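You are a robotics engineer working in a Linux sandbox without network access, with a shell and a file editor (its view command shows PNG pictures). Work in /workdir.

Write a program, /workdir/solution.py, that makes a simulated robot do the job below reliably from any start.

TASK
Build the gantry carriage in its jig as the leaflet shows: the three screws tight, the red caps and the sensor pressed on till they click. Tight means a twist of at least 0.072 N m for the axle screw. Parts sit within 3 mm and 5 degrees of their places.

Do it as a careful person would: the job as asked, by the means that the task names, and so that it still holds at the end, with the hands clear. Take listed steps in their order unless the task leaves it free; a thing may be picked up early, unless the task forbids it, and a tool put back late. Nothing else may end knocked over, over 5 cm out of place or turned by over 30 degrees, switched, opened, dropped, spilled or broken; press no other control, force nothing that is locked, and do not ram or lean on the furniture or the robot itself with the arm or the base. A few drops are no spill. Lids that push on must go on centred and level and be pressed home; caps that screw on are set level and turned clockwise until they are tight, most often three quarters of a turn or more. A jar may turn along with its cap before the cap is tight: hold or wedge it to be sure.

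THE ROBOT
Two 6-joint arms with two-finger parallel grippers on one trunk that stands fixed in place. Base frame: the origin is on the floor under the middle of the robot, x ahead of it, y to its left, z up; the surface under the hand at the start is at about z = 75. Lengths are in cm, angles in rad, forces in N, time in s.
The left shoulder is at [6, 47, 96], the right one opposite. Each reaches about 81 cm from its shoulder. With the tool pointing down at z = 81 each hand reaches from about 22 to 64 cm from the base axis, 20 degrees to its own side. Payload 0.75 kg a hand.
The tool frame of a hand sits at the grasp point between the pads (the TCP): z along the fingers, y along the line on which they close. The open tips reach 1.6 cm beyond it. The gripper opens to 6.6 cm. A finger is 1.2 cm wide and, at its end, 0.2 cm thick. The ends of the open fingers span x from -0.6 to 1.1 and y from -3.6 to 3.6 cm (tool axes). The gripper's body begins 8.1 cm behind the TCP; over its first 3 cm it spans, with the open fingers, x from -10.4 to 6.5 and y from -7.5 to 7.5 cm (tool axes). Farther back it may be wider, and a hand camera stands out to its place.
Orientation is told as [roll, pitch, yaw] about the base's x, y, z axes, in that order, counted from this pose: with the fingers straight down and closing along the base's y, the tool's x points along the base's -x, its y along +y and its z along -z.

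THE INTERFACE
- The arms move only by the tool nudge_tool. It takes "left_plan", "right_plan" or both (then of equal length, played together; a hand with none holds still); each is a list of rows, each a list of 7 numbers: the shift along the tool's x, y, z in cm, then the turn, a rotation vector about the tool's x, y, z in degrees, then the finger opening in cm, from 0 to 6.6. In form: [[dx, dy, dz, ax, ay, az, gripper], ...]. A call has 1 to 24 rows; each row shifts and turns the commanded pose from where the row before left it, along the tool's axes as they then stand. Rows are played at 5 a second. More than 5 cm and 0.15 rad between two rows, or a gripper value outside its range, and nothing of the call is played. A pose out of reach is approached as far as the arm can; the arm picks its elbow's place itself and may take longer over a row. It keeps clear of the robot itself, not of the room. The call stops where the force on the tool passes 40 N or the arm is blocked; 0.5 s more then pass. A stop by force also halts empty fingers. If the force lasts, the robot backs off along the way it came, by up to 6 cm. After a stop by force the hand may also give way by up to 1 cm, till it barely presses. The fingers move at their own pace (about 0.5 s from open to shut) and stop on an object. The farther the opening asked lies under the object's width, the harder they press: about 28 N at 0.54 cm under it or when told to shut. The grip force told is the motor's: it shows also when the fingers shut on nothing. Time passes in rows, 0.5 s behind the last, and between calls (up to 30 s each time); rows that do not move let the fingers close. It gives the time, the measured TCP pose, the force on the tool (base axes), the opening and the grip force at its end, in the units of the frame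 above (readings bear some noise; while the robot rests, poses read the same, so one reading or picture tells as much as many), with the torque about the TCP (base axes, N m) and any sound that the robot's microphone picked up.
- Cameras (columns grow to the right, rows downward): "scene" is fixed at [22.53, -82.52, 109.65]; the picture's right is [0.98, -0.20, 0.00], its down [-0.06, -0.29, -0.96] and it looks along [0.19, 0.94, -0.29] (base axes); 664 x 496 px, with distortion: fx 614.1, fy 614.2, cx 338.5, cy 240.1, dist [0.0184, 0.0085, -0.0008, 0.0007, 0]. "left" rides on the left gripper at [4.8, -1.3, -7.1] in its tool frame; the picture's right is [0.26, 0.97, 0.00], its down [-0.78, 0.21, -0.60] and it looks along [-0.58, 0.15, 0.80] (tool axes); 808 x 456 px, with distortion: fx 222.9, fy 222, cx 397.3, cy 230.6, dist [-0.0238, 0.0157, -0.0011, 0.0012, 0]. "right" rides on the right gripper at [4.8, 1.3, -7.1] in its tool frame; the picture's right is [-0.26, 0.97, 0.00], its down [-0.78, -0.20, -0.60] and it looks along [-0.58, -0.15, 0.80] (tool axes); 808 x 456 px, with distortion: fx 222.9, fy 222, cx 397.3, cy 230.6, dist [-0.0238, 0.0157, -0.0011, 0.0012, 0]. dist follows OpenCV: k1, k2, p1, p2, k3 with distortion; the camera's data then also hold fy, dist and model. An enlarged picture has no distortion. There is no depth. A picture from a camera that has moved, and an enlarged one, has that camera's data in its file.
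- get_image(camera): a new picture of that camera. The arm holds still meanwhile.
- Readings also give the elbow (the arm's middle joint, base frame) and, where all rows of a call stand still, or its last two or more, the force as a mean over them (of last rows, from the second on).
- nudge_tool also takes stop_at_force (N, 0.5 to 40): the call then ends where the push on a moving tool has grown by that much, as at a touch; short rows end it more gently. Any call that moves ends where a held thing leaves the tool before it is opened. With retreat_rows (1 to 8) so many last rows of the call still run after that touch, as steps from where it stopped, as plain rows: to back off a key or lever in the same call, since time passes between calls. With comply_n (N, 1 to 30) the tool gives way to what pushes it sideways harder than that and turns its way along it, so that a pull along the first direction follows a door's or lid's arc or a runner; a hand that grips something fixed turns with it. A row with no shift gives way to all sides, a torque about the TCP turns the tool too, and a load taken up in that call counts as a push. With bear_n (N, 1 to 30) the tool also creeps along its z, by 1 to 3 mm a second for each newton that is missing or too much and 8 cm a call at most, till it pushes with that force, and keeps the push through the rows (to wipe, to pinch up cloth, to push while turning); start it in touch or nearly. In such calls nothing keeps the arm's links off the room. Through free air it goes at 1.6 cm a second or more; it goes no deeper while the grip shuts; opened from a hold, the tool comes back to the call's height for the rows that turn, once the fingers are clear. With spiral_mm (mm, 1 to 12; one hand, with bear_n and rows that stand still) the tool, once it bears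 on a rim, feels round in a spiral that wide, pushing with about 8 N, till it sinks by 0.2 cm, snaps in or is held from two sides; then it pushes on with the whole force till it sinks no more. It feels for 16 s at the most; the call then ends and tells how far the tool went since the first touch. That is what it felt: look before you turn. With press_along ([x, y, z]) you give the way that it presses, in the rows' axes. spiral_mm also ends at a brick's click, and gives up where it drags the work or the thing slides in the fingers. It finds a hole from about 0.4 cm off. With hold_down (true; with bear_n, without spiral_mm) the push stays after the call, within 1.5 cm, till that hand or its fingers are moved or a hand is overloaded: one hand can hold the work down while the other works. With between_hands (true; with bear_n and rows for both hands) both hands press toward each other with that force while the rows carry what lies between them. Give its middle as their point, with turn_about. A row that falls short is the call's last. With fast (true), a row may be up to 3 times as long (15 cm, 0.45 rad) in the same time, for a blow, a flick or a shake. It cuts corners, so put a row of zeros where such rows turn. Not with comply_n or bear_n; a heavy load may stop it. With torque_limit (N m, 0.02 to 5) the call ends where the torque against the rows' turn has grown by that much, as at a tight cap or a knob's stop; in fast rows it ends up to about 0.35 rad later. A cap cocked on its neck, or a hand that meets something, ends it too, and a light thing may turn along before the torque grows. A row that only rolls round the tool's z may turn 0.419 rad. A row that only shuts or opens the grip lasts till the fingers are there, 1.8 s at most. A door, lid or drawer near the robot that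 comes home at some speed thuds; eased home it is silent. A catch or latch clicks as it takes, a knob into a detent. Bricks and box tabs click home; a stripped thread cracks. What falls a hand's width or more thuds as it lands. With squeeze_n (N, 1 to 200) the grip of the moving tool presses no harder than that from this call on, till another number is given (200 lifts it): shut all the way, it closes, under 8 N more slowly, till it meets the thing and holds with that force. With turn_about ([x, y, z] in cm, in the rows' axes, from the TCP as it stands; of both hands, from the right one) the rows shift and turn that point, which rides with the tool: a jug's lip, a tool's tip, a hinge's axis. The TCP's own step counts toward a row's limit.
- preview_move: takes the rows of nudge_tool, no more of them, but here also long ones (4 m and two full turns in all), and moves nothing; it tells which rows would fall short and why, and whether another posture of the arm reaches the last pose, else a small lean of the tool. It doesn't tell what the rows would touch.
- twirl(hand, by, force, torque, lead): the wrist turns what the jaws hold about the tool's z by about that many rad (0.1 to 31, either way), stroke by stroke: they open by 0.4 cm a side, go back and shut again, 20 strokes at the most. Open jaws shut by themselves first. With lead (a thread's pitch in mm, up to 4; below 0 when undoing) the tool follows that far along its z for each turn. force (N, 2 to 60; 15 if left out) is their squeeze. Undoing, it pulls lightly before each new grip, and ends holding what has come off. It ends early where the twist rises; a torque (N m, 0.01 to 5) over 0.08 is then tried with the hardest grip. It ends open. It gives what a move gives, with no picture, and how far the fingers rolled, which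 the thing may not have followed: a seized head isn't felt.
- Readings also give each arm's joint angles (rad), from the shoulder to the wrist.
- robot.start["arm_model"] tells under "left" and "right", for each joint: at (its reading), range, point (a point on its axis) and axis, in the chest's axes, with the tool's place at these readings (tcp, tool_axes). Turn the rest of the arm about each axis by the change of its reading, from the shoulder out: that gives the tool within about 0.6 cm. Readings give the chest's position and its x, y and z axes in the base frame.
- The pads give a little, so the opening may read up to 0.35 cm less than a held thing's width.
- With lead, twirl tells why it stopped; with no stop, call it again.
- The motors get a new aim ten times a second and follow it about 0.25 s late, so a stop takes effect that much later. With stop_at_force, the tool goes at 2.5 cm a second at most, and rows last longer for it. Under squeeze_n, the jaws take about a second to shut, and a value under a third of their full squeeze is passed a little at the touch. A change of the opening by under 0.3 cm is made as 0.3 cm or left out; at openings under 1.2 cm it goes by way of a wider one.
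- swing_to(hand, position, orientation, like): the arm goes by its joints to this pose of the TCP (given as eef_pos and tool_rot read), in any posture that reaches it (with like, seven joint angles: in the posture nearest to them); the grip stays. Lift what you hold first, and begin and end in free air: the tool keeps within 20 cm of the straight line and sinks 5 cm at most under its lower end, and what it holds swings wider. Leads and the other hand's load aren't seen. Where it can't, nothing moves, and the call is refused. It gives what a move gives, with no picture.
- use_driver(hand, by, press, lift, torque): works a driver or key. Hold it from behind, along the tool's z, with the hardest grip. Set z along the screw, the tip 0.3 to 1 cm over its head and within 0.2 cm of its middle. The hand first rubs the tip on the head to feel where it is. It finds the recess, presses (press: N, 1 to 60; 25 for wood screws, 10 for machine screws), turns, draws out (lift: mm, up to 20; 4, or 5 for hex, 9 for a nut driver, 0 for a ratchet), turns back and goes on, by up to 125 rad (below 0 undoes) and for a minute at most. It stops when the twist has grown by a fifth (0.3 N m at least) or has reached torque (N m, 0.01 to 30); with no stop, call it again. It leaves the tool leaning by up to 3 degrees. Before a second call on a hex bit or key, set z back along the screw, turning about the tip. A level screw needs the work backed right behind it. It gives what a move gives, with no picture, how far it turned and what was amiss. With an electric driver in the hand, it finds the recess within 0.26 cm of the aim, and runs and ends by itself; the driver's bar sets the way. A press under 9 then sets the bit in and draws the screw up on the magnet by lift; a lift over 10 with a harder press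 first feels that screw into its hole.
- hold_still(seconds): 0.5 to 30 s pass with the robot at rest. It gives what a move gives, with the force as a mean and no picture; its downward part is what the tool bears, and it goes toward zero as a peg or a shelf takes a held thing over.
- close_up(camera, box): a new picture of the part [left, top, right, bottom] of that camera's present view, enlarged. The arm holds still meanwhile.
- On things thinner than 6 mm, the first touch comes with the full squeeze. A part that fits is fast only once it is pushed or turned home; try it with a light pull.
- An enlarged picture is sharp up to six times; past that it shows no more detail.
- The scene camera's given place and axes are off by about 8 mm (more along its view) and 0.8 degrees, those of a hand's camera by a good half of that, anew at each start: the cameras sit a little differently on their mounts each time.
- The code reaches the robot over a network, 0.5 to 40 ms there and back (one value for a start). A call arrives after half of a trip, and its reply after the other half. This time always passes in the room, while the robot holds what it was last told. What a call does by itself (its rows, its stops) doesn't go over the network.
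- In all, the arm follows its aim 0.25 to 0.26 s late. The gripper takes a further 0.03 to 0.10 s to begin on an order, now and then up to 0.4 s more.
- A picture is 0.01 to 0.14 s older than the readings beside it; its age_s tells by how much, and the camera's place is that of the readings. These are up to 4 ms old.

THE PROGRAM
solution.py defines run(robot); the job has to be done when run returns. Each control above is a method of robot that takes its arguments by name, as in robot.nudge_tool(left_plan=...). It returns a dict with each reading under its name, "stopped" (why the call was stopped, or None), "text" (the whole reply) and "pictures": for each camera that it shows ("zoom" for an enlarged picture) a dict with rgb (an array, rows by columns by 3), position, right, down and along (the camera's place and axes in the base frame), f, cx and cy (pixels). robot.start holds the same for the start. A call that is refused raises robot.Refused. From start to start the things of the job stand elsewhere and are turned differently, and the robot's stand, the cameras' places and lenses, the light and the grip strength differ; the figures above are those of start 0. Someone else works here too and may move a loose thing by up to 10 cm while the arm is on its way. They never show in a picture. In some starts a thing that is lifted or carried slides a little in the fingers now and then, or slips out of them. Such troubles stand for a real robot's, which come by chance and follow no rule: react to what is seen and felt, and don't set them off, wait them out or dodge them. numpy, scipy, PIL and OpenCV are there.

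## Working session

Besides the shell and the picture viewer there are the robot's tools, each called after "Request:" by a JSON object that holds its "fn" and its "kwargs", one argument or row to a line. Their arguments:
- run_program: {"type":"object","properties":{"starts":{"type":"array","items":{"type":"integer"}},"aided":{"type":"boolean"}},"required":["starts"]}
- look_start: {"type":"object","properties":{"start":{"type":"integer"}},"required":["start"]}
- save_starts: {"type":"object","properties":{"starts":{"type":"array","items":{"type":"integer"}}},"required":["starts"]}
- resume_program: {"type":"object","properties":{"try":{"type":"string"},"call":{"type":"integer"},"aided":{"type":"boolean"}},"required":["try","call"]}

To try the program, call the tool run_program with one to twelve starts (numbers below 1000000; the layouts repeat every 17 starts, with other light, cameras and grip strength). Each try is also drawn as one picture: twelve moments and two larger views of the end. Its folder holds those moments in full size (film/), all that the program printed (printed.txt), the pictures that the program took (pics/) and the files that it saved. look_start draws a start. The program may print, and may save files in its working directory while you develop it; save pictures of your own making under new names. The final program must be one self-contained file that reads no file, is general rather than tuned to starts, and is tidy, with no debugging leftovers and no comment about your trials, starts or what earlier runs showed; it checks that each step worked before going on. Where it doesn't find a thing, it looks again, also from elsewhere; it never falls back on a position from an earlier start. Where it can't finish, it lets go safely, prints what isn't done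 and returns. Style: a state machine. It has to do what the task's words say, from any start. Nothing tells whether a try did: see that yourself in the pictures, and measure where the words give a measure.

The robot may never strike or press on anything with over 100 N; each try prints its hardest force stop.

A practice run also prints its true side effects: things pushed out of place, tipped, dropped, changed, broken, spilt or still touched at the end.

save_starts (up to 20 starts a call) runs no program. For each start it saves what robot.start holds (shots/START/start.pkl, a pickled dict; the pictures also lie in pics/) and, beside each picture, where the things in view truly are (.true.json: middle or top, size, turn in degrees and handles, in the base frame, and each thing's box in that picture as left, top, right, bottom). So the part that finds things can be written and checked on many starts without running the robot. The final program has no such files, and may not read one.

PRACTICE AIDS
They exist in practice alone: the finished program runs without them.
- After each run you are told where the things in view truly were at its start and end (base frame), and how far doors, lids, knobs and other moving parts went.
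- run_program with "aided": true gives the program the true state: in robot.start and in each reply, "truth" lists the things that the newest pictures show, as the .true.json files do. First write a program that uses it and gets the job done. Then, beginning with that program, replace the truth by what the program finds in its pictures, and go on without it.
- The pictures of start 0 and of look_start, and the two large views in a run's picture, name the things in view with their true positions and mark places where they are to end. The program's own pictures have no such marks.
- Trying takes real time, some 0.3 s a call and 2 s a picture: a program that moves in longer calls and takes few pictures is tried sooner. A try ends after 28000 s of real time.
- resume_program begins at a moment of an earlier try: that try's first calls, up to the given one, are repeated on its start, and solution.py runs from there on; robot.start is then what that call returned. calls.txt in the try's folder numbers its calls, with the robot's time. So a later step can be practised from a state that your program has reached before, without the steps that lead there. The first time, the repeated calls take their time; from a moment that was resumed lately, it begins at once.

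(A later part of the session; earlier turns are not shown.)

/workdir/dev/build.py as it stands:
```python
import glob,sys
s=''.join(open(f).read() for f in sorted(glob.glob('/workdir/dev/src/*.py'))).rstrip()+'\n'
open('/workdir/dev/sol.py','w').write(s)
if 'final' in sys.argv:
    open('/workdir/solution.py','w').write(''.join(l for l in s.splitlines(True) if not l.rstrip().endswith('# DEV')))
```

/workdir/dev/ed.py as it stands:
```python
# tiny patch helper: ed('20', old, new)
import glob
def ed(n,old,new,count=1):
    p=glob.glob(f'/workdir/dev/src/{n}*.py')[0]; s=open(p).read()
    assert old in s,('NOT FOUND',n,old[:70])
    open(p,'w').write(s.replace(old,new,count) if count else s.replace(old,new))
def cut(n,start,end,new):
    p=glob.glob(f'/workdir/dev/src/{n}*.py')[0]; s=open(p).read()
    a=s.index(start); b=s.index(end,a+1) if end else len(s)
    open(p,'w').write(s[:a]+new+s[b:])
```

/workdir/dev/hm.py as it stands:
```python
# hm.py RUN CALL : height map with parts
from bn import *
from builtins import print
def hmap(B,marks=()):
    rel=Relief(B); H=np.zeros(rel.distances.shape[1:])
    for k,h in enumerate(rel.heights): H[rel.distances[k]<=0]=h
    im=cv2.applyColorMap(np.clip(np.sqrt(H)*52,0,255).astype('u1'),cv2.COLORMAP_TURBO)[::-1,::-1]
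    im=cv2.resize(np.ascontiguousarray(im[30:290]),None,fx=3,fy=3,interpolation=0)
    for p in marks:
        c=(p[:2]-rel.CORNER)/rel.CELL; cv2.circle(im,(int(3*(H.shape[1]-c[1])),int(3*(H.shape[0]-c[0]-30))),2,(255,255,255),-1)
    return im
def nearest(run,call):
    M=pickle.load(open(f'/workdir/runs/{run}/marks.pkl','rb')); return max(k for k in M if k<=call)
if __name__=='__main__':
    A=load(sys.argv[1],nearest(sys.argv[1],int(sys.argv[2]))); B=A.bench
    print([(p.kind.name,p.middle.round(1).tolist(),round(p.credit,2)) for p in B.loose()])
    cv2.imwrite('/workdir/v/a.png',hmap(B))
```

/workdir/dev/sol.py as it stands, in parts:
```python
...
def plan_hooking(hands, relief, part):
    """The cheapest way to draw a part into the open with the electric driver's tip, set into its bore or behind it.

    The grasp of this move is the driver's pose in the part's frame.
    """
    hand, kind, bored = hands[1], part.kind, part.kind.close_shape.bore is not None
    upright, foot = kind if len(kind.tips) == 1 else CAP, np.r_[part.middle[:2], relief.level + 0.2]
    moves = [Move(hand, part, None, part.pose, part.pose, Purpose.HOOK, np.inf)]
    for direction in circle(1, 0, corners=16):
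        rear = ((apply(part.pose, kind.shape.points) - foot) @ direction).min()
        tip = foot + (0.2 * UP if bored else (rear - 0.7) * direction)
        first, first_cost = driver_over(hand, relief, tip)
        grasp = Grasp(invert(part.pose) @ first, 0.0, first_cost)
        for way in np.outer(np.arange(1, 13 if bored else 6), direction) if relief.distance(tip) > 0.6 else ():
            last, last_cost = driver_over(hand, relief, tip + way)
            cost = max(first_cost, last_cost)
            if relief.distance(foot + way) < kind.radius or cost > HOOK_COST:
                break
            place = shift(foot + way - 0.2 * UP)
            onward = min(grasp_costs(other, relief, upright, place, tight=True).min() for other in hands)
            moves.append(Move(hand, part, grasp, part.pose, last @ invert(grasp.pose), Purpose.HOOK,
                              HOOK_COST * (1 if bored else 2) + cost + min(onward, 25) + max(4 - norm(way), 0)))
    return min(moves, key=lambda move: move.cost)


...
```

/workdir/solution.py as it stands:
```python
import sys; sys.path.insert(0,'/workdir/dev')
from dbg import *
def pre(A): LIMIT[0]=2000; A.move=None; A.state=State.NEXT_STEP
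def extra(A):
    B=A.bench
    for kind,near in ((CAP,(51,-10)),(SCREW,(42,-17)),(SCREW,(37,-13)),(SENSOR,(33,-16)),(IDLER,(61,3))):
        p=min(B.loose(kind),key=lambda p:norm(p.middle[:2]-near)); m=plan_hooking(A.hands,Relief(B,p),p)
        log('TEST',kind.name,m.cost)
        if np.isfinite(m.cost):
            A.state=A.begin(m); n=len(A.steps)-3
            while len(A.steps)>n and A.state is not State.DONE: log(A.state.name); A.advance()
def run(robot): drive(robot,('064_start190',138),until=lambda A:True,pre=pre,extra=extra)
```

```bash
cd /workdir; cat dev/src/85_steps.py; sed -n 1,360p dev/src/90_assembly.py
```

```text
# ---------------------------------------------------------------------------------------- leaflet

class State(Enum):
    PREPARE = auto()
    NEXT_STEP = auto()
    SEARCH = auto()
    CLEAR = auto()
    PLAN = auto()
    SIGHT_POSTS = auto()
    APPROACH = auto()
    PICK = auto()
    SET_DOWN = auto()
    FIT = auto()
    PRESS = auto()
    INSPECT = auto()
    LOOK_AGAIN = auto()
    LAY_PLATE = auto()
    INSPECT_PLATE = auto()
    SHIFT_PLATE = auto()
    TAKE_DRIVER = auto()
    LIFT_DRIVER = auto()
    AIM_DRIVER = auto()
    DRIVE = auto()
    HOOK = auto()
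    RETURN_DRIVER = auto()
    STEP_DONE = auto()
    RECOVER = auto()
    RECOVER_DRIVER = auto()
    FINISH = auto()
    DONE = auto()


@dataclass
class Step:
    """A step of the job, the state it begins in and the place of its part on the jig or on the plate."""
    name: str
    begins: State
    kind: Kind = None
    place: np.ndarray = None
    lead_in: float = 0.0  # how far above its place the part engages
    on_plate: bool = False


LAYING_PLATE = Step(PLATE.name, State.PLAN, PLATE, shift(POST_TOP * UP))
TAKING_DRIVER = Step('taking the electric driver', State.TAKE_DRIVER, DRIVER)
HOOKING = Step('drawing a part into the open', State.HOOK, DRIVER)
RETURNING_DRIVER = Step('putting the electric driver back', State.RETURN_DRIVER, DRIVER)


def leaflet():
    posts = list(zip(('rear left', 'rear right', 'front'), POSTS))
    pins = list(zip(('left', 'right'), PINS))
    spacers = (ROUND_SPACER, ROUND_SPACER, HEX_SPACER)
    yield Step('laying the parts ready', State.CLEAR)
    for layer, kinds, z in (('lower ', spacers, 1.4), ('', (WHEEL,) * 3, 2.4), ('upper ', spacers, 3.5)):
        for (name, post), kind in zip(posts, kinds):
            yield Step(f'{layer}{kind.name} on the {name} post', State.PLAN, kind, shift([*post, z]) @ turn(2, deg(30)),
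                       POST_TOP - z)
    yield LAYING_PLATE
    for name, post in posts:
        yield Step(f'{SCREW.name} in the {name} post', State.PLAN, SCREW, shift([*post, 0]), PLATE_TOP, True)
    yield TAKING_DRIVER
    for name, post in posts:
        yield Step(f'tightening the {name} screw', State.AIM_DRIVER, DRIVER, shift([*post, 0]), on_plate=True)
    yield RETURNING_DRIVER
    for name, pin in pins:
        yield Step(f'{IDLER.name} on the {name} pin', State.PLAN, IDLER, shift([*pin, PIN_FOOT]), PIN_TOP - PIN_FOOT,
                   True)
    yield Step(SENSOR.name, State.PLAN, SENSOR, shift([*STUD, PLATE_TOP]), STUD_TOP - PLATE_TOP, True)
    for name, pin in pins:
        yield Step(f'{CAP.name} on the {name} pin', State.PLAN, CAP, shift([*pin, 2.3]), PIN_TOP - 2.3, True)


# ---------------------------------------------------------------------------------- state machine

class Assembly:
    """Each state has a method of its name, which does its work, checks it and returns the next state."""
    # How often a state may be entered for one step of the leaflet, and in all, before the job is given up.
    PATIENCE = {State.PREPARE: 3, State.SEARCH: 4, State.PLAN: 40, State.PRESS: 4, State.SHIFT_PLATE: 6,
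                State.TAKE_DRIVER: 6, State.LIFT_DRIVER: 8, State.AIM_DRIVER: 10, State.RETURN_DRIVER: 4,
                State.RECOVER: 20}
    TOTAL_PATIENCE = {State.RECOVER: 80, State.HOOK: 8}

    def __init__(self, robot):
        self.robot = robot
        self.hands = [Hand(robot, 'left'), Hand(robot, 'right')]
        self.steps = list(leaflet())
        self.state, self.visits, self.all_visits = State.PREPARE, Counter(), Counter()
        self.step, self.hand = self.steps[0], self.hands[0]
        self.bench = self.move = self.hooking = self.part = self.trouble = None
        self.posts = self.plate = None  # the poses of the jig and the plate as the working hand last saw them
        self.in_hand = None  # the held part's pose in the tool frame

    def advance(self):
        for visits, patience in ((self.visits, self.PATIENCE), (self.all_visits, self.TOTAL_PATIENCE)):
            visits[self.state] += 1
            if visits[self.state] > patience.get(self.state, np.inf):
                self.state = State.FINISH
        try:
            self.state = getattr(self, self.state.name.lower())()
        except (Trouble, self.robot.Refused, ValueError, cv2.error) as trouble:
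            isinstance(trouble, (ValueError, cv2.error)) and print(__import__('traceback').format_exc()[-700:])  # DEV
            print(f'{self.step.name}: {trouble}')
            self.trouble = trouble
            self.state = State.DONE if self.state is State.FINISH else State.RECOVER

    # .................................................................................... moving

    @property
    def laid_plate(self):
        return next(part for part in self.bench.parts if part.kind is PLATE and part.fitted)

    @property
    def support(self):
        """The shape and pose of what the present step's part goes onto."""
        return (PLATE_SHAPE, self.laid_plate.pose) if self.step.on_plate else (JIG, self.bench.jig)

    def travel(self, hand, posture):
        """Takes a hand to a posture, with the other one out of its way."""
        for other in self.hands:
            if other is not hand and abs(other.posture - parked(other)).max() > 0.1:
                self.go(other, parked(other))
        self.go(hand, posture)

    def go(self, hand, posture):
        held = self.part if self.in_hand is not None and hand is self.hand else None
        surface = gripper_cloud(hand, max(hand.grip, hand.opening))
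        if held:
            surface = np.vstack([surface, cloud(apply(self.in_hand, held.kind.shape.surface), 0.5, 0.4)])
        relief = Relief(self.bench, held)
        if not np.isfinite(posture).all() or relief.room(hand, posture[None], surface) < -0.65 - BRUSH:
            raise NoWay(f'the {hand.name} hand cannot get there')
        way, stride = relief.route(hand, posture, surface)
        print('      way', origin(hand.arm.pose(way)).round().tolist(), stride)  # DEV
        hand.follow(way, stride=stride)
        hand.rest()

    def has_room(self, tool):
        """Whether the working hand can take this pose without touching anything."""
        hand, posture = self.hand, self.hand.arm.solve(tool)
        if not np.isfinite(hand.arm.strain(posture)):
            return False
        surface = gripper_cloud(hand, hand.opening, tight=True)
        print('    room', Relief(self.bench, self.part).room(hand, posture[None], surface))  # DEV
        return Relief(self.bench, self.part).room(hand, posture[None], surface)[0] > -0.1

    def holds_part(self):
        return self.in_hand is not None and self.move.grasp.holds(self.hand.opening)

    def doubt_part(self, factor):
        """Notes that the move has failed, and forgets its part when little credit is left."""
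        part = self.move.part
        part.failed_grasps.append(self.move.source @ self.move.grasp.pose)
        part.credit *= factor
        if part.credit < 0.3 and part in self.bench.loose():
            self.bench.parts.remove(part)

    def grip_part(self, pose):
        """Shuts the fingers on the part, which lies at this pose."""
        hand, grasp = self.hand, self.move.grasp
        hand.set_fingers(0.0)
        print('    gripped', hand.opening, 10 * hand.miss(pose @ grasp.pose, TIP)[3:])  # DEV
        if not grasp.holds(hand.opening) or (self.part.kind is SCREW and RIM_ONLY[0] < hand.opening < RIM_ONLY[1]):
            raise Trouble(f'the {self.part.kind.name} was not gripped')
        in_hand = invert(hand.pose) @ pose
        self.in_hand = shift([0, -apply(in_hand, apply(grasp.pose, TIP))[1], 0]) @ in_hand

    def let_go(self):
        self.part.pose = self.hand.pose @ self.in_hand
        self.hand.set_fingers(self.move.grasp.width + GAP)
        self.in_hand = None

    def graze(self):
        """Lowers the fingertips onto the mat beside a low part. Where they touch tells how far off the part is."""
        hand, move = self.hand, self.move
        sight = self.part.middle - origin(hand.pose @ hand.mount())
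        tool = move.source @ move.grasp.pose
        lean = tool[:3, 2] * (1, 1, 0)
        tool = shift(lean * max(norm(lean) - 0.3, 0)) @ tool  # leaning fingers have to reach further round the part
        tool = lifted(tool, apply(move.source, self.part.kind.shape.points)[:, 2].min()
                      - apply(tool, fingers(hand.grip, 0.3).points)[:, 2].min())
        hand.settle(lifted(tool, 0.5), across=0.12, height=0.2, tries=3)
        felt = hand.sink(tool, TIP, 0.6)
        print('    felt %.2f' % felt, 10 * hand.miss(tool, TIP)[3:])  # DEV
        if felt > 0.5:
            raise Trouble('the fingertips are held up above the mat')
        slide = shift(sight * np.clip(felt, -0.6, 0.4) / sight[2])
        move.source, tool = slide @ move.source, slide @ tool
        hand.settle(lifted(tool, 0.2), across=0.1, height=0.15, tries=4, push=0)
        hand.step_towards(lifted(tool, -0.05), push=1 + 8 * abs(tool[2, 1]))
        if hand.miss(tool, TIP)[5] < -0.15:
            hand.sink(tool, TIP, 0)

    def draw_bit(self):
        """Draws the bit out of the recess, turning it back within its play so that it does not bind."""
        hand = self.hand
        for _ in range(4):
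            hand.rest()
            tip = shift(origin(hand.pose @ self.in_hand))
            tool = tip @ turn(2, deg(3)) @ invert(tip) @ hand.pose
            hand.follow(hand.arm.solve(lifted(tool, np.array([0, 0, 0.5, 1.0, 1.6, 2.2]))), push=0)
            print('    drawn', -hand.miss(tool, TIP)[5], hand.force)  # DEV
            if hand.miss(tool, TIP)[5] < -1.2:
                return hand.rest()
        raise Trouble('the bit sticks in the screw')

    def release_driver(self):
        """Opens the fingers and draws the hand straight back from the driver."""
        hand = self.hand
        hand.payload, hand.grip, self.in_hand, self.move = 0.0, Hand.OPEN, None, None
        self.bench.parts = [part for part in self.bench.parts if part.kind is not DRIVER]
        hand.rest()
        hand.follow(hand.arm.solve(hand.pose @ shift(np.outer((-1.5, -3, -5, -7), UP))))
        hand.rest()

    # ................................................................................... looking

    def sight(self, picture, shape, pose):
        """Where the jig or the plate, which is thought to be at this pose, shows in a picture."""
        if self.in_hand is not None:
            self.part.pose = self.hand.pose @ self.in_hand
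        options = dict(sigma=spread(0.5, 0.6), screens=self.bench.screens(picture, shape), reach=6)
        match = picture.match(shape, pose, slide=12, **options)
        if match.score < 0.8:
            guesses = [match.pose, *shift(np.vstack([circle(0.35, 0, corners=6), circle(0.7, 0, corners=8)])) @ pose]
            match = picture.best_match(shape, guesses, **options)
        print('    support %.2f' % match.score, 10 * origin(invert(pose) @ match.pose), np.degrees(to_twist(invert(pose) @ match.pose)[:3]))  # DEV
        if match.score < 0.6:
            raise Trouble('the carriage cannot be made out')
        return match.pose

    def sight_support(self):
        return self.sight(self.hand.look(), *self.support)

    def look_over_posts(self):
        """A picture from just above where the plate is laid."""
        self.travel(self.hand, self.hand.arm.solve(lifted(self.move.target @ self.move.grasp.pose, HOVER)))
        return self.hand.look()

    def sight_part(self, seen_before=False):
        """Looks closely at the part to be moved; tells whether it lies as the move assumes."""
        bench, move, part, kind = self.bench, self.move, self.part, self.part.kind
        picture = self.hand.zoom(part.middle + lathe([(kind.radius + 0.8, z) for z in (-0.8, 0.8)]))
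        match = bench.locate(picture, kind, [move.source], 1.0)
        print('    located %.2f' % match.score, 10 * (origin(match.pose) - origin(move.source)))  # DEV
        if len(kind.tips) > 1 and match.score < 0.9:
            place = np.r_[apply(match.pose, kind.middle)[:2], bench.level]
            other = bench.locate(picture, kind, kind.guesses(place, 0), 0.5)
            if (other.score > max(match.score + 0.04, kind.least_score)
                    and angle_between(other.pose[:3, 2], match.pose[:3, 2]) > deg(20)):
                print('    lies otherwise %.2f %.2f' % (other.score, match.score))  # DEV
                part.pose = kind.settled(other.pose, bench.level)
                return False
        if match.score < kind.least_score - 0.07:
            if not seen_before:
                self.doubt_part(0.6)
                bench.scan(self.hand)
            return seen_before
        turned = norm(to_twist(match.pose @ invert(move.source))[:3])
        move.source, part.pose = match.pose, kind.settled(match.pose, bench.level)
        return turned < deg(12)

    def sight_held(self, fresh=False):
        """Measures how the part sits between the fingers. An earlier measure stands unless the part has slid."""
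        hand, kind = self.hand, self.part.kind
        if not self.holds_part():
            raise Trouble(f'the {kind.name} has slipped out of the fingers')
        picture = hand.zoom(apply(hand.pose @ self.in_hand, kind.middle + 1.6 * (kind.shape.points - kind.middle)))
        pivot, scale = picture.tool @ shift(apply(self.in_hand @ self.move.grasp.pose, TIP)), picture.focal[0] / 10
        options = dict(screens=picture.screens(0.08), pivot=pivot, reach=int(0.07 * scale) + 3)
        crosswise = np.cross(self.in_hand[:3, 2], [0, 1, 0])
        sways, slips, sigma = (0,), np.zeros((1, 3)), spread((1, 6, 1), (0.2, 0.04, 0.08))
        if kind is SCREW:
            sways, slips, sigma = (0, -10, 10), np.outer((0, -0.1, 0.1), (1, 0, 0)), spread(6, (0.2, 0.04, 0.08))
        elif kind is PLATE:
            slips, sigma = np.outer((0, -0.5, 0.5, 1.0), UP), spread((1, 6, 1), (0.4, 0.04, 0.4))
        guesses = [pivot @ from_twist(np.r_[deg(sway * crosswise + [0, pitch, 0]), slip]) @ invert(pivot)
                   @ picture.tool @ self.in_hand for pitch in (0, -10, 10) for sway in sways for slip in slips]
        near = picture.best_match(kind.close_shape, guesses, sigma, **options)
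        slid = picture.best_match(kind.close_shape, guesses[::len(sways)], sigma, slide=int(0.35 * scale), **options)
        match = max(near, slid, key=lambda match: match.score)
        print('    held %.2f' % match.score, 10 * (origin(invert(picture.tool) @ match.pose) - origin(self.in_hand)), np.degrees(to_twist(invert(picture.tool) @ match.pose @ invert(self.in_hand))[:3]))  # DEV
        if not fresh and kind is not PLATE:
            unmoved = picture.match(kind.close_shape, guesses[0], spread(0.1, 0.005), **options)
            print('    unmoved %.2f' % unmoved.score)  # DEV
            if unmoved.score > max(match.score - 0.12, 0.45):
                return
        if match.score < (0.7 if kind is PLATE else 0.5):
            raise Trouble(f'the {kind.name} does not sit between the fingers')
        self.in_hand = invert(picture.tool) @ match.pose

    def sight_screw(self, picture, screens):
        """The match of the present step's screw in its hole, loose or run down."""
        loose = self.plate @ self.step.place
        guesses = lifted(loose, -np.linspace(0, SCREW_TRAVEL, 4))
        match = picture.best_match(SCREW_SHAPE, guesses, spread(1, (0.08, 0.08, 0.2)),
                                   screens=[*screens, (PLATE_SHAPE, self.plate, 0)], reach=8, slide=10)
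        print('    head %.2f' % match.score, origin(invert(loose) @ match.pose))  # DEV
        return match

    @staticmethod
    def sight_driver(picture, guess, sigma, screens=()):
        match = picture.best_match(DRIVER_SHAPE, lifted(guess, np.array([0, -0.7, 0.7])), sigma, slide=20, reach=8,
                                   screens=[*picture.screens(), *screens], pivot=guess @ shift(DRIVER_GRIP * UP))
        print('    driver %.2f' % match.score, 10 * origin(invert(guess) @ match.pose), np.degrees(to_twist(invert(guess) @ match.pose)[:3]))  # DEV
        if match.score < 0.7:
            raise Trouble('the electric driver cannot be made out')
        return match.pose

    def sight_standing_driver(self):
        stand = self.bench.jig @ STAND_PLACE
        return self.sight_driver(self.hand.look(), stand @ DRIVER_PLACE, spread((1.5, 1.5, 10), 1.0),
                                 [(STAND_BLOCK, stand, 0.1)])

    def sight_held_driver(self):
        """Measures how the driver sits between the fingers. Returns the picture."""
        if not self.holds_part():
            raise Trouble('the electric driver has slipped out of the fingers')
        picture = self.hand.look()
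        self.in_hand = invert(picture.tool) @ self.sight_driver(picture, picture.tool @ self.in_hand,
                                                                spread((0.5, 3, 0.5), (0.5, 0.05, 0.7)))
        return picture

    # .................................................................................... states

    def prepare(self):
        """Calibrates the hands and surveys the bench."""
        self.bench = None
        bench = Bench(calibrate(self.hands).jig)
        survey(self.hands, bench)
        self.bench = bench
        print('parts', [len(self.bench.loose(kind)) for kind in KINDS])  # DEV
        return State.NEXT_STEP

    def next_step(self):
        if not self.steps:
            return State.FINISH
        self.step = self.steps[0]
        if self.in_hand is None:
            self.move = None
        return self.step.begins

    def search(self):
        """Surveys the bench again, each time from other places."""
        for hand in self.hands:
            self.go(hand, parked(hand))
        if self.visits[State.SEARCH] == 3:
            self.bench.parts = [part for part in self.bench.parts if part.fitted]
        offset = turn(2, 2.4 * self.all_visits[State.SEARCH])[:2, 0] * 4
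        survey(self.hands, self.bench, offset, sweep=(2.4, 7.5)[self.visits[State.SEARCH] % 2])
        print('parts', [len(self.bench.loose(kind)) for kind in KINDS])  # DEV
        return State.NEXT_STEP

    def begin(self, move):
        """Takes up a planned move and returns its first state."""
        if move.purpose is Purpose.HOOK:
            print('    move HOOK', move.part.kind.name, '%.1f' % move.cost, origin(move.source), origin(move.target))  # DEV
            self.steps[:0], self.hooking = (TAKING_DRIVER, HOOKING, RETURNING_DRIVER), move
            return State.NEXT_STEP
        self.move, self.hand, self.part = move, move.hand, move.part
        self.hand.grip = move.grasp.width + GAP
        print('    move', self.hand.name, move.part.kind.name, move.purpose.name, 'rough' * move.grasp.rough, '%.1f' % move.cost, origin(move.source), origin(move.target), 'tilts', [round(np.degrees(angle_between((p @ move.grasp.pose)[:3, 2], -UP))) for p in (move.source, move.target)])  # DEV
        return State.SIGHT_POSTS if move.purpose is Purpose.FIT and move.part.kind is PLATE else State.APPROACH

    def clear(self):
        """Sees that all parts are there, and takes those from their places that would be hard to pick in their turn."""
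        placings = [step for step in self.steps if step.begins is State.PLAN]
        wanted = Counter(step.kind for step in placings)
        if self.visits[State.SEARCH] < 2 and any(len(self.bench.loose(kind)) < wanted[kind] for kind in KINDS):
            return State.SEARCH
        built = [(step.kind.shape, lifted(self.bench.jig, POST_TOP * step.on_plate) @ step.place) for step in placings]
        for kind in KINDS if self.visits[State.CLEAR] < 16 else ():
            turns = [k for k, step in enumerate(placings) if step.kind is kind]
            later = {step.kind for step in placings[turns[0]:]}
            gone = [part for part in self.bench.loose() if part.kind not in later]
            for part in self.bench.loose(kind)[:wanted[kind]]:
                relief = Relief(self.bench, part, *gone, to_come=built[:turns[-1]])
                if picking_costs(self.hands, relief, part, kind).min() > AWKWARD:
                    move = plan_freeing(self.hands, self.bench, part)
                    if np.isfinite(move.cost):
                        return self.begin(move)
        return State.STEP_DONE

    def plan(self):
        """Chooses among the surest parts: one that can be fitted at once, else by way of other places."""
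        if self.step.kind is SCREW and self.visits[State.FIT] >= 2:  # the plate may have shifted on the posts
            self.laid_plate.fitted = False
            self.steps.insert(0, LAYING_PLATE)
            return State.NEXT_STEP
        seat = self.support[1] @ self.step.place
        wanted = sum(step.kind is self.step.kind and step.begins is State.PLAN for step in self.steps)
        fitting = partial(plan_move, seat=seat, lead_in=self.step.lead_in)
        for planner, limit in ((partial(fitting, relays=False), RELAY_COST + 2),
                               (partial(fitting, relays=True), np.inf), (plan_freeing, np.inf)):
            moves = [move for part in self.bench.loose(self.step.kind)[:wanted]
                     if (move := planner(self.hands, self.bench, part)).cost < limit]
            if moves:
                return self.begin(min(moves, key=lambda move: move.cost))
        print('    no move for', [part.middle for part in self.bench.loose(self.step.kind)])  # DEV
        return State.SEARCH

    def sight_posts(self):
        """Sees where the jig is from the posture in which the plate will be laid, for the plate will hide it."""
        self.posts = self.sight(self.look_over_posts(), JIG, self.bench.jig)
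        return State.APPROACH

    def approach(self):
        """Brings the open hand over the part and sees that it still lies as planned."""
        hand, move = self.hand, self.move
        self.travel(hand, hand.arm.solve(lifted(move.source @ move.grasp.pose, HOVER)))
        planned = self.part.middle
        self.bench.scan(hand)
        move.source = shift(self.part.middle - planned) @ move.source
        if self.part not in self.bench.parts or not self.sight_part():
            return State.NEXT_STEP
        hand.settle(lifted(move.source @ move.grasp.pose, 1.3), across=0.2, height=0.3)
        if self.part.kind is SCREW:
            hand.rest()
            if not self.sight_part(seen_before=True):
                return State.NEXT_STEP
        return State.PICK

    def pick(self):
        """Grips and lifts the part, and sees that it has come along."""
        hand, move = self.hand, self.move
        if self.part.kind is SCREW or move.grasp.rough:
            self.graze()
        else:
            hand.step_towards(lifted(move.source @ move.grasp.pose, 0.5))
            hand.settle(move.source @ move.grasp.pose, across=0.1, height=0.1, tries=4, push=0)
        self.grip_part(move.source)
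        hand.rise(HOVER)
        hand.rest()
```

```bash
cd /workdir; sed -n 360,700p dev/src/90_assembly.py; cat dev/rs
```

```text
        hand.rest()
        if not move.grasp.rough:
            self.sight_held(fresh=True)
        elif not self.holds_part():
            raise Trouble(f'the {self.part.kind.name} has slipped out of the fingers')
        if move.purpose is Purpose.RELAY:
            return State.SET_DOWN
        return State.LAY_PLATE if self.part.kind is PLATE else State.FIT

    def put_down(self, tool):
        """Lowers the held part onto the bench, where the tool has about this pose, and lets go."""
        self.hand.sink(tool, TIP, 0.8)
        self.hand.rest()
        self.let_go()
        self.part.pose = self.part.kind.settled(self.part.pose, self.bench.level)
        self.hand.rise(HOVER)

    def set_down(self):
        """Sets the part down on the bench, from where it is picked anew."""
        hand, tool = self.hand, self.move.target @ self.move.grasp.pose
        self.travel(hand, hand.arm.solve(lifted(tool, HOVER)))
        hand.step_towards(lifted(tool, 1.5 if self.part.kind is PLATE else 0.9), push=0)
        self.put_down(tool)
        return State.NEXT_STEP

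    def feel_in(self, tool):
        """Lowers the held part onto its post or into its hole until the tool is at this pose; tells whether it went."""
        hand, point, lead_in = self.hand, origin(self.in_hand), self.step.lead_in
        hand.settle(lifted(tool, lead_in + 0.25), point, across=0.12, height=0.12, tries=3)
        for depth in (0.45, 1.0):
            if depth < lead_in and hand.wobble_towards(lifted(tool, lead_in - depth), point, 0.1) > depth / 2:
                return False
        if self.part.kind.clicks:
            hand.wobble_towards(tool, point, 0.05)
            return True
        return any(hand.wobble_towards(lifted(tool, -0.2), point, radius) < 0.45 for radius in (0.05, 0.12, 0.2))

    def fit(self):
        """Puts the held part in its place, aiming anew whenever it is held up."""
        hand, kind, lead_in = self.hand, self.part.kind, self.step.lead_in
        place = invert(self.support[1]) @ self.move.target
        self.travel(hand, hand.arm.solve(lifted(self.move.target @ invert(self.in_hand), lead_in + 1.5)))
        hand.heard_click = False
        for attempt in range(12):
            self.sight_held()
            tool = shift(spiral(attempt - 2) / 2) @ self.sight_support() @ place @ invert(self.in_hand)
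            if attempt and not self.has_room(lifted(tool, 0.4)):
                raise Trouble(f'the {kind.name} has turned too far in the fingers')
            if self.feel_in(tool):
                print('    attempts', attempt + 1, 'stays above', -10 * hand.miss(tool, origin(self.in_hand))[5])  # DEV
                if kind.clicks:
                    hand.push_home((7, 11, 15))
                self.let_go()
                self.part.pose, self.part.fitted = self.move.target, True
                hand.rise(lead_in + 1.5)
                return State.PRESS if kind.clicks and not hand.heard_click else State.INSPECT
            hand.rise(hand.miss(tool, origin(self.in_hand))[5] + lead_in + 0.8)
            hand.rest()
        raise Trouble(f'the {kind.name} does not go on')

    def press(self):
        """Presses the part home from above, harder and harder until it clicks."""
        kind = self.part.kind
        hand, opening, grasp = pressing_grasp(self.hands, Relief(self.bench, self.part), kind, self.part.pose)
        self.hand, hand.grip, hand.heard_click = hand, opening, False
        place = invert(self.support[1]) @ self.part.pose @ grasp
        self.travel(hand, hand.arm.solve(lifted(self.part.pose @ grasp, self.step.lead_in + 1.5)))
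        tool = self.sight_support() @ place
        hand.settle(lifted(tool, self.step.lead_in + 0.2), across=0.08, height=0.15)
        hand.step_towards(lifted(tool, self.step.lead_in / 2), push=0)
        hand.step_towards(tool, push=2)
        hand.push_home((10, 15, 20, 24, 28) if kind.clicks else (4, 8))
        hand.rise(self.step.lead_in + 1.5)
        hand.grip = 3.5
        return State.INSPECT

    def inspect(self):
        """Sees that the part sits in its place."""
        hand, kind = self.hand, self.part.kind
        hand.rest()
        support = self.sight_support()
        seat = support @ self.step.place
        picture = hand.zoom(apply(seat, kind.middle + 1.5 * (kind.shape.points - kind.middle)))
        if kind is SCREW:
            self.plate = support
            return State.STEP_DONE if self.sight_screw(picture, picture.screens()).score > 0.55 else State.LOOK_AGAIN
        match = picture.best_match(kind.shape, lifted(seat, np.array([0, 0.5])), spread((1, 1, 5), (0.1, 0.1, 0.5)),
                                   screens=picture.screens(), reach=14)
        print('    inspected %.2f' % match.score, 10 * origin(invert(seat) @ match.pose), np.degrees(to_twist(invert(seat) @ match.pose)[:3]), hand.heard_click)  # DEV
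        if kind.clicks and hand.heard_click:
            return State.STEP_DONE
        height = origin(invert(seat) @ match.pose)[2]
        if match.score < 0.4 or height < -0.7:
            return State.LOOK_AGAIN
        flush = height < (0.2 if kind.clicks else 0.4)
        return State.STEP_DONE if flush and self.visits[State.PRESS] >= 2 * kind.clicks else State.PRESS

    def look_again(self):
        """Looks from elsewhere for a part that does not show in its place, and in the end gives it up."""
        hand, middle, looks = self.hand, self.part.middle, self.visits[State.LOOK_AGAIN] % len(JIG_VIEWS)
        if not looks:
            self.bench.parts.remove(self.part)
            raise Trouble(f'the {self.part.kind.name} is not in its place')
        self.travel(hand, overlooking(hand, middle, middle[2] + 6, JIG_VIEWS[looks - 1]))
        return State.INSPECT

    def lay_plate(self):
        """Lays the held plate on the posts."""
        hand, seat = self.hand, self.posts @ self.step.place
        self.travel(hand, hand.arm.solve(lifted(seat @ invert(self.in_hand), 1.5)))
        self.sight_held()
        tool, point = seat @ invert(self.in_hand), origin(self.in_hand)
        hand.settle(lifted(tool, 0.3), point, across=0.05, height=0.15, tries=6)
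        hand.step_towards(lifted(tool, -0.05), point, push=1)
        hand.settle(tool, point, across=0.04, height=0.2, tries=4, push=1)
        print('    laid', 10 * hand.miss(tool, point)[3:], np.degrees(hand.miss(tool, point)[:3]))  # DEV
        if abs(hand.miss(tool, point)[5]) > 0.4:
            raise Trouble('the plate does not come to lie on the posts')
        self.let_go()
        self.part.pose, self.part.fitted = self.move.target, True
        hand.rise(HOVER)
        return State.INSPECT_PLATE

    def inspect_plate(self):
        """Sees that the holes of the plate lie over the posts."""
        seat, holes = self.posts @ self.step.place, np.c_[POSTS, np.zeros(3)]
        self.plate = self.sight(self.look_over_posts(), PLATE_SHAPE, seat)
        offset = from_twist(to_twist(invert(seat) @ self.plate) * [0, 0, 1, 1, 1, 0])
        self.part.pose = self.bench.jig @ self.step.place @ offset
        worst = norm(apply(offset, holes) - holes, axis=1).max()
        print('    worst hole %.2f' % worst)  # DEV
        return State.SHIFT_PLATE if worst > 0.09 + 0.025 * self.visits[State.SHIFT_PLATE] else State.STEP_DONE

    def shift_plate(self):
        """Takes the plate up once more, to lay it better."""
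        hand, tool = self.hand, self.plate @ self.move.grasp.pose
        hand.settle(lifted(tool, 1.3), across=0.15, height=0.3, tries=3)
        hand.settle(tool, across=0.08, height=0.15, push=0)
        self.grip_part(self.plate)
        self.part.fitted = False
        hand.rise(1.0)
        return State.LAY_PLATE

    def take_driver(self):
        """Grips the electric driver from the side."""
        hand, grasp = self.hands[1], DRIVER.grasps[0]
        self.hand, hand.grip = hand, Hand.OPEN
        home, tries = self.bench.jig @ STAND_PLACE @ DRIVER_PLACE, self.visits[State.TAKE_DRIVER] - 1
        self.travel(hand, hand.arm.solve(home @ shift([-7, 1.5 * np.sin(2.4 * tries), tries % 3]) @ grasp.pose))
        home = self.sight_standing_driver()
        self.part = Part(DRIVER, home, fitted=True)
        self.move = Move(hand, self.part, grasp, home, home, Purpose.RELAY, 0.0)
        hand.follow(hand.arm.solve(home @ shift(np.outer((-7, -5, -3, -1.5, 0), (1, 0, 0))) @ grasp.pose))
        hand.settle(home @ grasp.pose, across=0.1, height=0.2)
        self.grip_part(home)
        hand.payload, self.move.source = DRIVER_WEIGHT, hand.pose @ self.in_hand
        self.bench.parts.append(self.part)
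        return State.LIFT_DRIVER

    def lift_driver(self):
        """Lifts the driver out of its stand and notes where it stood."""
        hand, tool = self.hand, self.move.source @ invert(self.in_hand)
        heights = np.arange(1.0, STAND_TOP + 1.5)
        heights = heights[heights >= min(-hand.miss(tool, TIP)[5], heights[-1])]
        hand.follow(hand.arm.solve(lifted(tool, heights)), push=0)
        hand.rest()
        self.sight_held_driver()
        self.move.source = tool @ self.in_hand
        hand.follow([hand.arm.solve(shift(-7 * self.move.source[:3, 0]) @ hand.pose)])
        return State.STEP_DONE

    def aim_driver(self):
        """Brings the tip of the driver over the head of the screw."""
        hand, head = self.hand, self.step.place @ shift(SCREW_LENGTH * UP)
        attitude, _ = driver_over(hand, Relief(self.bench, self.part), origin(self.support[1] @ head) - UP)
        self.travel(hand, hand.arm.solve(lifted(attitude, HOVER) @ invert(self.in_hand)))
        self.plate = self.sight(self.sight_held_driver(), *self.support)
        tool = moved_to(attitude, origin(self.plate @ head) + 1.2 * UP) @ invert(self.in_hand)
        hand.settle(tool, origin(self.in_hand), across=0.15, height=0.25, tries=3)
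        hand.rest()
        picture = hand.zoom(apply(self.plate @ head, lathe([(1.2, -1), (1.2, 4)])))
        driver, sigma = picture.tool @ self.in_hand, spread((0.3, 0.3, 0.2), 0.03)
        driver = picture.match(DRIVER_SHAPE, driver, sigma, reach=8, pivot=lifted(driver, 10)).pose
        print('    tip', 10 * (origin(driver) - origin(picture.tool @ self.in_hand)))  # DEV
        self.in_hand = invert(picture.tool) @ driver
        screw = self.sight_screw(picture, [(DRIVER_SHAPE, driver, 0.05)])
        aim = apply(screw.pose, SCREW_LENGTH * UP) if screw.score > 0.6 else origin(self.plate @ head)
        self.move.target = moved_to(attitude, aim + 0.6 * spiral(self.visits[State.DRIVE] - 1))
        return State.DRIVE

    def drive(self):
        """Presses the driver, which starts under pressure, into the head and follows it down until the clutch clicks.

        A click that comes before the screw has gone its whole way counts only when it is heard a second time.
        """
        hand, tip, tool = self.hand, origin(self.in_hand), self.move.target @ invert(self.in_hand)
        hand.settle(lifted(tool, 0.35), tip, across=0.07, height=0.15)
        SCENE(self, 'a', self.move.target)  # DEV
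        for height in (-0.05, -0.2):
            hand.step_towards(lifted(tool, height), tip, push=0)
        SCENE(self, 'b', self.move.target)  # DEV
        hand.heard_click = False
        for push in np.minimum(np.arange(4, 50, 2), 14):
            hand.step_towards(lifted(tool, -hand.miss(tool, tip)[5] - 0.15), tip, push=push)
            if hand.heard_click:
                break
        SCENE(self, 'c', self.move.target)  # DEV
        print('    ends at %.2f' % -hand.miss(tool, tip)[5], hand.heard_click)  # DEV
        run_down = hand.miss(tool, tip)[5] > SCREW_TRAVEL + 0.15
        self.draw_bit()
        SCENE(self, 'd', self.move.target)  # DEV
        if not hand.heard_click:
            raise Trouble('the clutch does not click')
        return State.STEP_DONE if run_down or self.visits[State.DRIVE] > 1 else State.AIM_DRIVER

    def hook(self):
        """Draws a part into the open with the driver's tip. One that does not show where it should is sought anew."""
        hand, move, part = self.hand, self.hooking, self.hooking.part
        first, last = move.source @ move.grasp.pose, move.target @ move.grasp.pose
        self.travel(hand, hand.arm.solve(lifted(first, HOVER) @ invert(self.in_hand)))
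        self.sight_held_driver()
        if part in self.bench.parts and self.bench.confirm(hand, part):
            way = np.array([first @ from_twist(twist) for twist in np.linspace(0, to_twist(invert(first) @ last), 20)])
            tools = shift(part.middle - apply(move.source, part.kind.middle)) @ way @ invert(self.in_hand)
            hand.settle(lifted(tools[0], 1.5), origin(self.in_hand), across=0.1, height=0.2)
            SCENE(self, 'h', part.pose)  # DEV
            hand.settle(tools[0], origin(self.in_hand), across=0.2, height=0.1, push=0)
            hand.follow(hand.arm.solve(tools[1:]), push=0)
            print('    hooked', 10 * hand.miss(tools[-1], origin(self.in_hand))[3:], hand.force)  # DEV
            part.pose = shift(origin(last - first)) @ part.pose
            hand.rise(HOVER)
            hand.rest()
            self.bench.confirm(hand, part)
        return State.STEP_DONE

    def return_driver(self):
        """Feels the driver back into its hole in the stand, lets go and sees that it stands."""
        hand, home = self.hand, self.move.source
        over = lifted(home, STAND_TOP + 1)
        if norm((origin(hand.pose @ self.in_hand) - origin(over))[:2]) > 3:
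            self.travel(hand, hand.arm.solve(over @ shift([-7, 0, 0]) @ invert(self.in_hand)))
            hand.follow(hand.arm.solve(over @ shift(np.outer((-4, -2, 0), (1, 0, 0))) @ invert(self.in_hand)))
        else:
            hand.rise(origin(over - hand.pose @ self.in_hand)[2])
        for attempt in range(12):
            hand.rest()
            self.sight_held_driver()
            tip, tool = origin(self.in_hand), shift(3 * spiral(attempt)) @ home @ invert(self.in_hand)
            hand.settle(lifted(tool, STAND_TOP), tip, across=0.1, height=0.2, tries=4)
            SCENE(self, 'r', lifted(home, STAND_TOP))  # DEV
            for height in STAND_TOP - np.array([0.8, 1.6]):
                hand.step_towards(lifted(tool, height), tip, push=0)
            if -hand.miss(tool, tip)[5] < STAND_TOP - 1.1:
                break
            hand.rise(1.2)
        else:
            raise Trouble('the driver does not go into its stand')
        hand.follow(hand.arm.solve(lifted(tool, np.linspace(STAND_TOP - 2.5, 0.5, 6))), push=0)
        any(hand.wobble_towards(tool, TIP, radius, rows=7) < 0.2 for radius in (0.02, 0.1, 0.15))
        if hand.miss(tool, tip)[5] < -1.5:
            raise Trouble('the driver sticks in its stand')
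        self.release_driver()
        self.sight_standing_driver()
        return State.STEP_DONE

    def step_done(self):
        self.steps.pop(0)
        self.visits.clear()
        return State.NEXT_STEP

    def recover(self):
        """Frees the hand after trouble, so that the step can be taken up again."""
        hand, move, bench = self.hand, self.move, self.bench
        if bench is None:
            return State.PREPARE
        if self.step.kind is DRIVER:
            return State.RECOVER_DRIVER
        if self.holds_part():
            self.doubt_part(1)
            hand.rise(1.0)
            move.target = move.source
            return State.SET_DOWN
        lost = self.in_hand is not None
        if lost and move.purpose is Purpose.FIT and norm(origin(hand.pose @ self.in_hand - move.target)[:2]) < 1.5:
            move.part.pose, move.part.fitted = move.target, True  # it may have dropped into its place
        elif move:
            self.doubt_part(0 if lost else 0.8)
        self.in_hand = None
        if not isinstance(self.trouble, NoWay):
            hand.set_fingers(min(max(hand.grip, hand.opening + GAP), Hand.OPEN))
            hand.anchor()
            hand.rise(HOVER)
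            hand.rest()
            bench.scan(hand)
        if move and move.part.fitted and move.part in bench.parts:
            return State.INSPECT_PLATE if move.part.kind is PLATE else State.INSPECT
        return State.NEXT_STEP

    def recover_driver(self):
        """Frees the driver after trouble. One that is no longer in the hand is sought in its stand."""
        if self.holds_part():
            self.draw_bit()
            return State.LIFT_DRIVER if self.step is TAKING_DRIVER else State.NEXT_STEP
        if self.steps[0] is not TAKING_DRIVER:
            self.steps.insert(0, TAKING_DRIVER)
        if self.move:
            self.release_driver()
        return State.NEXT_STEP

    def finish(self):
        """Puts back what is still held and takes the hands away."""
        hand = self.hand
        if self.holds_part() and self.part.kind is DRIVER:
            with suppress(Trouble):
                self.return_driver()
        if self.holds_part():
            tool = self.move.source @ self.move.grasp.pose
            with suppress(Trouble):
                self.travel(hand, hand.arm.solve(lifted(tool, 1.5)))
            self.put_down(lifted(hand.pose, hand.miss(tool, TIP)[5]))
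        if hand.opening < 1.2:
            hand.set_fingers(1.6)
        for hand in self.hands if self.bench else ():
            with suppress(Trouble):
                hand.rise(HOVER)
                self.go(hand, parked(hand))
        return State.DONE


def run(robot):
    assembly = Assembly(robot)
    while assembly.state is not State.DONE:
        assembly.advance()
    left = [step.name for step in assembly.steps]
    print('Not done: ' + '; '.join(left) if left else 'The carriage is built.')
#!/bin/bash
# rs RUN CALL 'until-expression' 'statement run first'
cd /workdir; python3 dev/build.py
if [ "$1" = 0 ]; then R=None; else R="('$1',$2)"; fi
cat > solution.py <<EOT
import sys; sys.path.insert(0,'/workdir/dev')
from dbg import *
def pre(A): ${4:-pass}
def run(robot): drive(robot,$R,until=lambda A:${3:-False},pre=pre)
EOT
```

```bash
cd /workdir/dev; cat t85.py; grep -n "screw\|move" ../runs/064_start237/log.txt | sed -n 1,60p
```

```text
from hm import *
from builtins import print
import sol,sys
sol.print=print
for spec in sys.argv[1:]:
    run,call=spec.split(':'); run=run.replace('_','_start'); A=load(run,nearest(run,int(call))); t=time.time()
    print(run,A.state.name); s=A.clear() if A.step.begins is State.CLEAR else A.plan(); print(s,'%.0fs'%(time.time()-t))
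    if A.hooking: m=A.hooking; T=m.source@m.grasp.pose; print(T, np.degrees(m.hand.arm.solve(T@DRIVER.grasps[0].pose)), m.grasp.cost)
40:    identify axle screw 0.97 0.99 [ 30.18 -10.14  75.44] grey
51:    identify axle screw 0.93 0.98 [63.16 -3.67 75.44] grey
63:    identify axle screw 0.95 0.97 [ 32.05 -18.26  75.44] grey
72:    identify axle screw 0.38 0.52 [ 50.59 -14.03  75.44] grey
76:    identify axle screw 0.38 0.47 [ 51.25 -14.34  75.44] grey
90:    identify axle screw 0.40 0.21 [ 70.42 -16.86  75.44] blue
98:    move right axle screw RELAY rough 28.6 [62.31 -3.57 75.28] [ 38.02 -19.79  75.28] tilts [52, 52]
137:    move left round spacer FIT  1.5 [47.47 34.03 75.05] [48.25 10.17 76.45] tilts [15, 15]
157:    unmoved 0.98
174:    move left round spacer FIT  2.3 [41.57 31.99 75.05] [48.31  1.77 76.45] tilts [25, 25]
191:    unmoved 0.89
207:    move left hexagon spacer FIT  1.7 [53.63 21.13 75.05] [41.08  5.92 76.45] tilts [15, 15]
227:    unmoved 0.95
245:    move left guide wheel FIT  0.8 [28.93 13.85 75.05] [48.25 10.17 77.45] tilts [15, 15]
262:    unmoved 0.64
278:    move left guide wheel FIT  1.5 [47.01 18.67 75.05] [48.31  1.77 77.45] tilts [20, 20]
295:    unmoved 0.75
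311:    move left guide wheel FIT  2.9 [57.68  4.55 75.05] [41.08  5.92 77.45] tilts [30, 30]
331:    move right guide wheel FIT  9.9 [56.96 -0.73 75.05] [41.08  5.92 77.45] tilts [30, 30]
350:    unmoved 0.94
367:    move left round spacer FIT  1.5 [30.66 36.41 75.05] [48.25 10.17 78.55] tilts [15, 15]
385:    unmoved 0.89
400:    move left round spacer FIT  2.3 [56.04 32.93 75.05] [48.31  1.77 78.55] tilts [20, 20]
420:    unmoved 0.96
435:    move left hexagon spacer FIT  1.8 [57.91 23.83 75.05] [41.08  5.92 78.55] tilts [15, 15]
454:    unmoved 0.92
469:    move left tool plate FIT  1.3 [30.9  24.92 75.05] [44.68  5.94 79.55] tilts [10, 10]
502:PLAN call 461 t 545.4 w 710 axle screw in the rear left post
503:    move right axle screw RELAY  9.4 [ 31.36 -18.11  75.28] [30.5  -3.25 75.28] tilts [8, 8]
536:PLAN call 492 t 584.1 w 753 axle screw in the rear left post
537:    move left axle screw FIT  3.1 [30.39 -3.43 75.28] [48.25 10.15 79.55] tilts [33, 45]
568:    unmoved 0.96
584:PLAN call 529 t 629.9 w 831 axle screw in the rear right post
585:    move right axle screw FIT  3.9 [ 37.69 -19.74  75.28] [48.27  1.75 79.55] tilts [33, 45]
613:    unmoved 0.97
627:PLAN call 562 t 670.2 w 902 axle screw in the front post
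628:    move right axle screw FIT  4.3 [ 30.87 -10.48  75.28] [41.06  5.94 79.55] tilts [23, 55]
655:    unmoved 0.95
681:AIM_DRIVER call 604 t 718.1 w 974 tightening the rear left screw
712:AIM_DRIVER call 628 t 738.2 w 1029 tightening the rear right screw
741:AIM_DRIVER call 650 t 756.0 w 1088 tightening the front screw
787:    move left belt idler FIT  0.7 [26.59  3.11 75.05] [42.65  9.74 80.35] tilts [15, 15]
806:    unmoved 0.93
822:    move right belt idler FIT  1.4 [ 29.38 -30.93  75.05] [42.67  2.14 80.35] tilts [20, 20]
841:    unmoved 0.97
858:    move right home sensor RELAY  16.5 [ 41.27 -16.09  75.83] [ 35.13 -17.06  75.83] tilts [10, 10]
865:    identify axle screw 0.44 0.39 [ 48.96 -21.4   75.44] grey
869:    identify axle screw 0.40 0.40 [ 46.37 -13.16  75.44] grey
887:    move right home sensor RELAY  9.9 [ 35.11 -17.07  75.83] [28.68 -0.32 75.3 ] tilts [40, 30]
908:    move left home sensor FIT  1.9 [28.64 -0.12 75.05] [48.46  5.95 80.15] tilts [10, 10]
929:    unmoved 0.74
948:    move right idler cap FIT  3.7 [ 41.58 -26.54  75.05] [42.65  9.74 81.85] tilts [35, 35]
967:    unmoved 0.93
986:    move right idler cap FIT  2.4 [43.54 -5.77 75.05] [42.67  2.14 81.85] tilts [25, 25]
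1006:    unmoved 0.96
```

```bash
cd /workdir/dev; cat > p30.py <<'E'
from ed import *
ed('70',"np.arange(1, 13 if bored else 6)","np.arange(1, 13 if bored else 8)")
ed('70',"HOOK_COST * (1 if bored else 2)","HOOK_COST * (1 if bored else 1.5)")
E
python3 p30.py; python3 build.py; sed -n 88,104p ../runs/064_start237/log.txt; timeout 500 python3 t85.py 064_237:60
```

```text
      pic #58
    identify round spacer 0.00 0.51 [ 69.89 -16.3   75.55] grey
    identify axle screw 0.40 0.21 [ 70.42 -16.86  75.44] blue
      pic #59
      pic #60
    identify idler cap 0.20 0.88 [ 41.66 -26.9   75.6 ] red
      pic #61
parts [4, 2, 3, 1, 3, 2, 2, 1]
NEXT_STEP call 146 t 151.5 w 183 
CLEAR call 146 t 151.5 w 183 
    move right axle screw RELAY rough 28.6 [62.31 -3.57 75.28] [ 38.02 -19.79  75.28] tilts [52, 52]
APPROACH call 146 t 151.5 w 195 
      way [[29.0, -45.0, 103.0], [47.0, -3.0, 89.0], [63.0, -3.0, 80.0]] 3.5
      pic #62
      pic #63
    edges 0.76 [ 2.95  0.77 -1.91]
    located 0.86 [ 0.3   1.19 -1.91]Traceback (most recent call last):
  File "/workdir/dev/t85.py", line 6, in <module>
    run,call=spec.split(':'); run=run.replace('_','_start'); A=load(run,nearest(run,int(call))); t=time.time()
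                                                                        ~~~~~~~^^^^^^^^^^^^^^^
  File "/workdir/dev/hm.py", line 13, in nearest
    M=pickle.load(open(f'/workdir/runs/{run}/marks.pkl','rb')); return max(k for k in M if k<=call)
                                                                       ~~~^^^^^^^^^^^^^^^^^^^^^^^^^
ValueError: max() iterable argument is empty
```

```bash
cd /workdir/dev; timeout 500 python3 t85.py 064_237:146; cd ..; dev/rs 064_start237 146 "A.state is State.PLAN" "LIMIT[0]=2000;A.move=None;A.state=State.NEXT_STEP"; cat solution.py
```

```text
064_start237 APPROACH
    move HOOK axle screw 25.6 [62.31 -3.57 75.28] [56.73 -1.44 75.28]
State.NEXT_STEP 4s
[[ 1.    0.07  0.   64.55]
 [-0.07  1.    0.   -4.14]
 [ 0.   -0.    1.   75.25]
 [ 0.    0.    0.    1.  ]] [  49.67   67.63   43.27 -104.8    56.2   -64.59] 4.32547979172423
import sys; sys.path.insert(0,'/workdir/dev')
from dbg import *
def pre(A): LIMIT[0]=2000;A.move=None;A.state=State.NEXT_STEP
def run(robot): drive(robot,('064_start237',146),until=lambda A:A.state is State.PLAN,pre=pre)
```

Request:
{"fn": "resume_program", "kwargs": {
  "try": "064_start237",
  "call": 146
}}

```text
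start 237: the program ran to its end; ended at 327 s after 162 calls; force stops 0; side effects: none; picture: runs/067_start237/film.png
truly, at the start (base frame, cm): round spacer middle [47.5, 34.3, 75.5], turned -3.0 degrees; round spacer middle [41.5, 32.1, 75.5], turned -117.0 degrees; hexagon spacer middle [57.6, 23.7, 75.5], turned -85.0 degrees; round spacer middle [55.5, 32.9, 75.5], turned 65.0 degrees; round spacer middle [30.5, 36.2, 75.5], turned 46.0 degrees; hexagon spacer middle [53.2, 20.9, 75.5], turned -128.0 degrees; guide wheel middle [28.9, 13.8, 75.5], turned -173.0 degrees; guide wheel middle [57.5, 4.5, 75.5], turned -122.0 degrees; guide wheel middle [46.7, 18.4, 75.5], turned -160.0 degrees; tool plate middle [30.7, 24.7, 76.6], turned -91.0 degrees; belt idler middle [29.0, -31.0, 75.7], turned -83.0 degrees; belt idler middle [26.4, 3.2, 75.7], turned -70.0 degrees; axle screw middle [29.9, -10.5, 75.3], turned -41.0 degrees; axle screw middle [31.8, -18.2, 75.3], turned 83.0 degrees; axle screw middle [62.8, -3.7, 75.3], turned 88.0 degrees; idler cap middle [41.3, -26.8, 75.5], turned -132.0 degrees
truly, at the end (base frame, cm): round spacer middle [47.5, 34.3, 75.5], turned -3.0 degrees; round spacer middle [41.5, 32.1, 75.5], turned -117.0 degrees; hexagon spacer middle [57.6, 23.7, 75.5], turned -85.0 degrees; round spacer middle [55.5, 32.9, 75.5], turned 65.0 degrees; round spacer middle [30.5, 36.2, 75.5], turned 46.0 degrees; hexagon spacer middle [53.2, 20.9, 75.5], turned -128.0 degrees; guide wheel middle [28.9, 13.8, 75.5], turned -173.0 degrees; guide wheel middle [57.5, 4.5, 75.5], turned -122.0 degrees; guide wheel middle [46.7, 18.4, 75.5], turned -160.0 degrees; tool plate middle [30.7, 24.7, 76.6], turned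 -91.0 degrees; belt idler middle [29.0, -31.0, 75.7], turned -83.0 degrees; belt idler middle [26.4, 3.2, 75.7], turned -70.0 degrees; axle screw middle [29.9, -10.5, 75.3], turned -41.0 degrees; axle screw middle [31.8, -18.2, 75.3], turned 83.0 degrees; axle screw middle [49.8, 28.7, 75.3], turned -25.0 degrees; idler cap middle [41.3, -26.8, 75.5], turned -132.0 degrees
left 23 PLAN calls 308 cpu 21 wall 241 recov 0 | NEXT_STEP call 308 t 327.5 w 241
```

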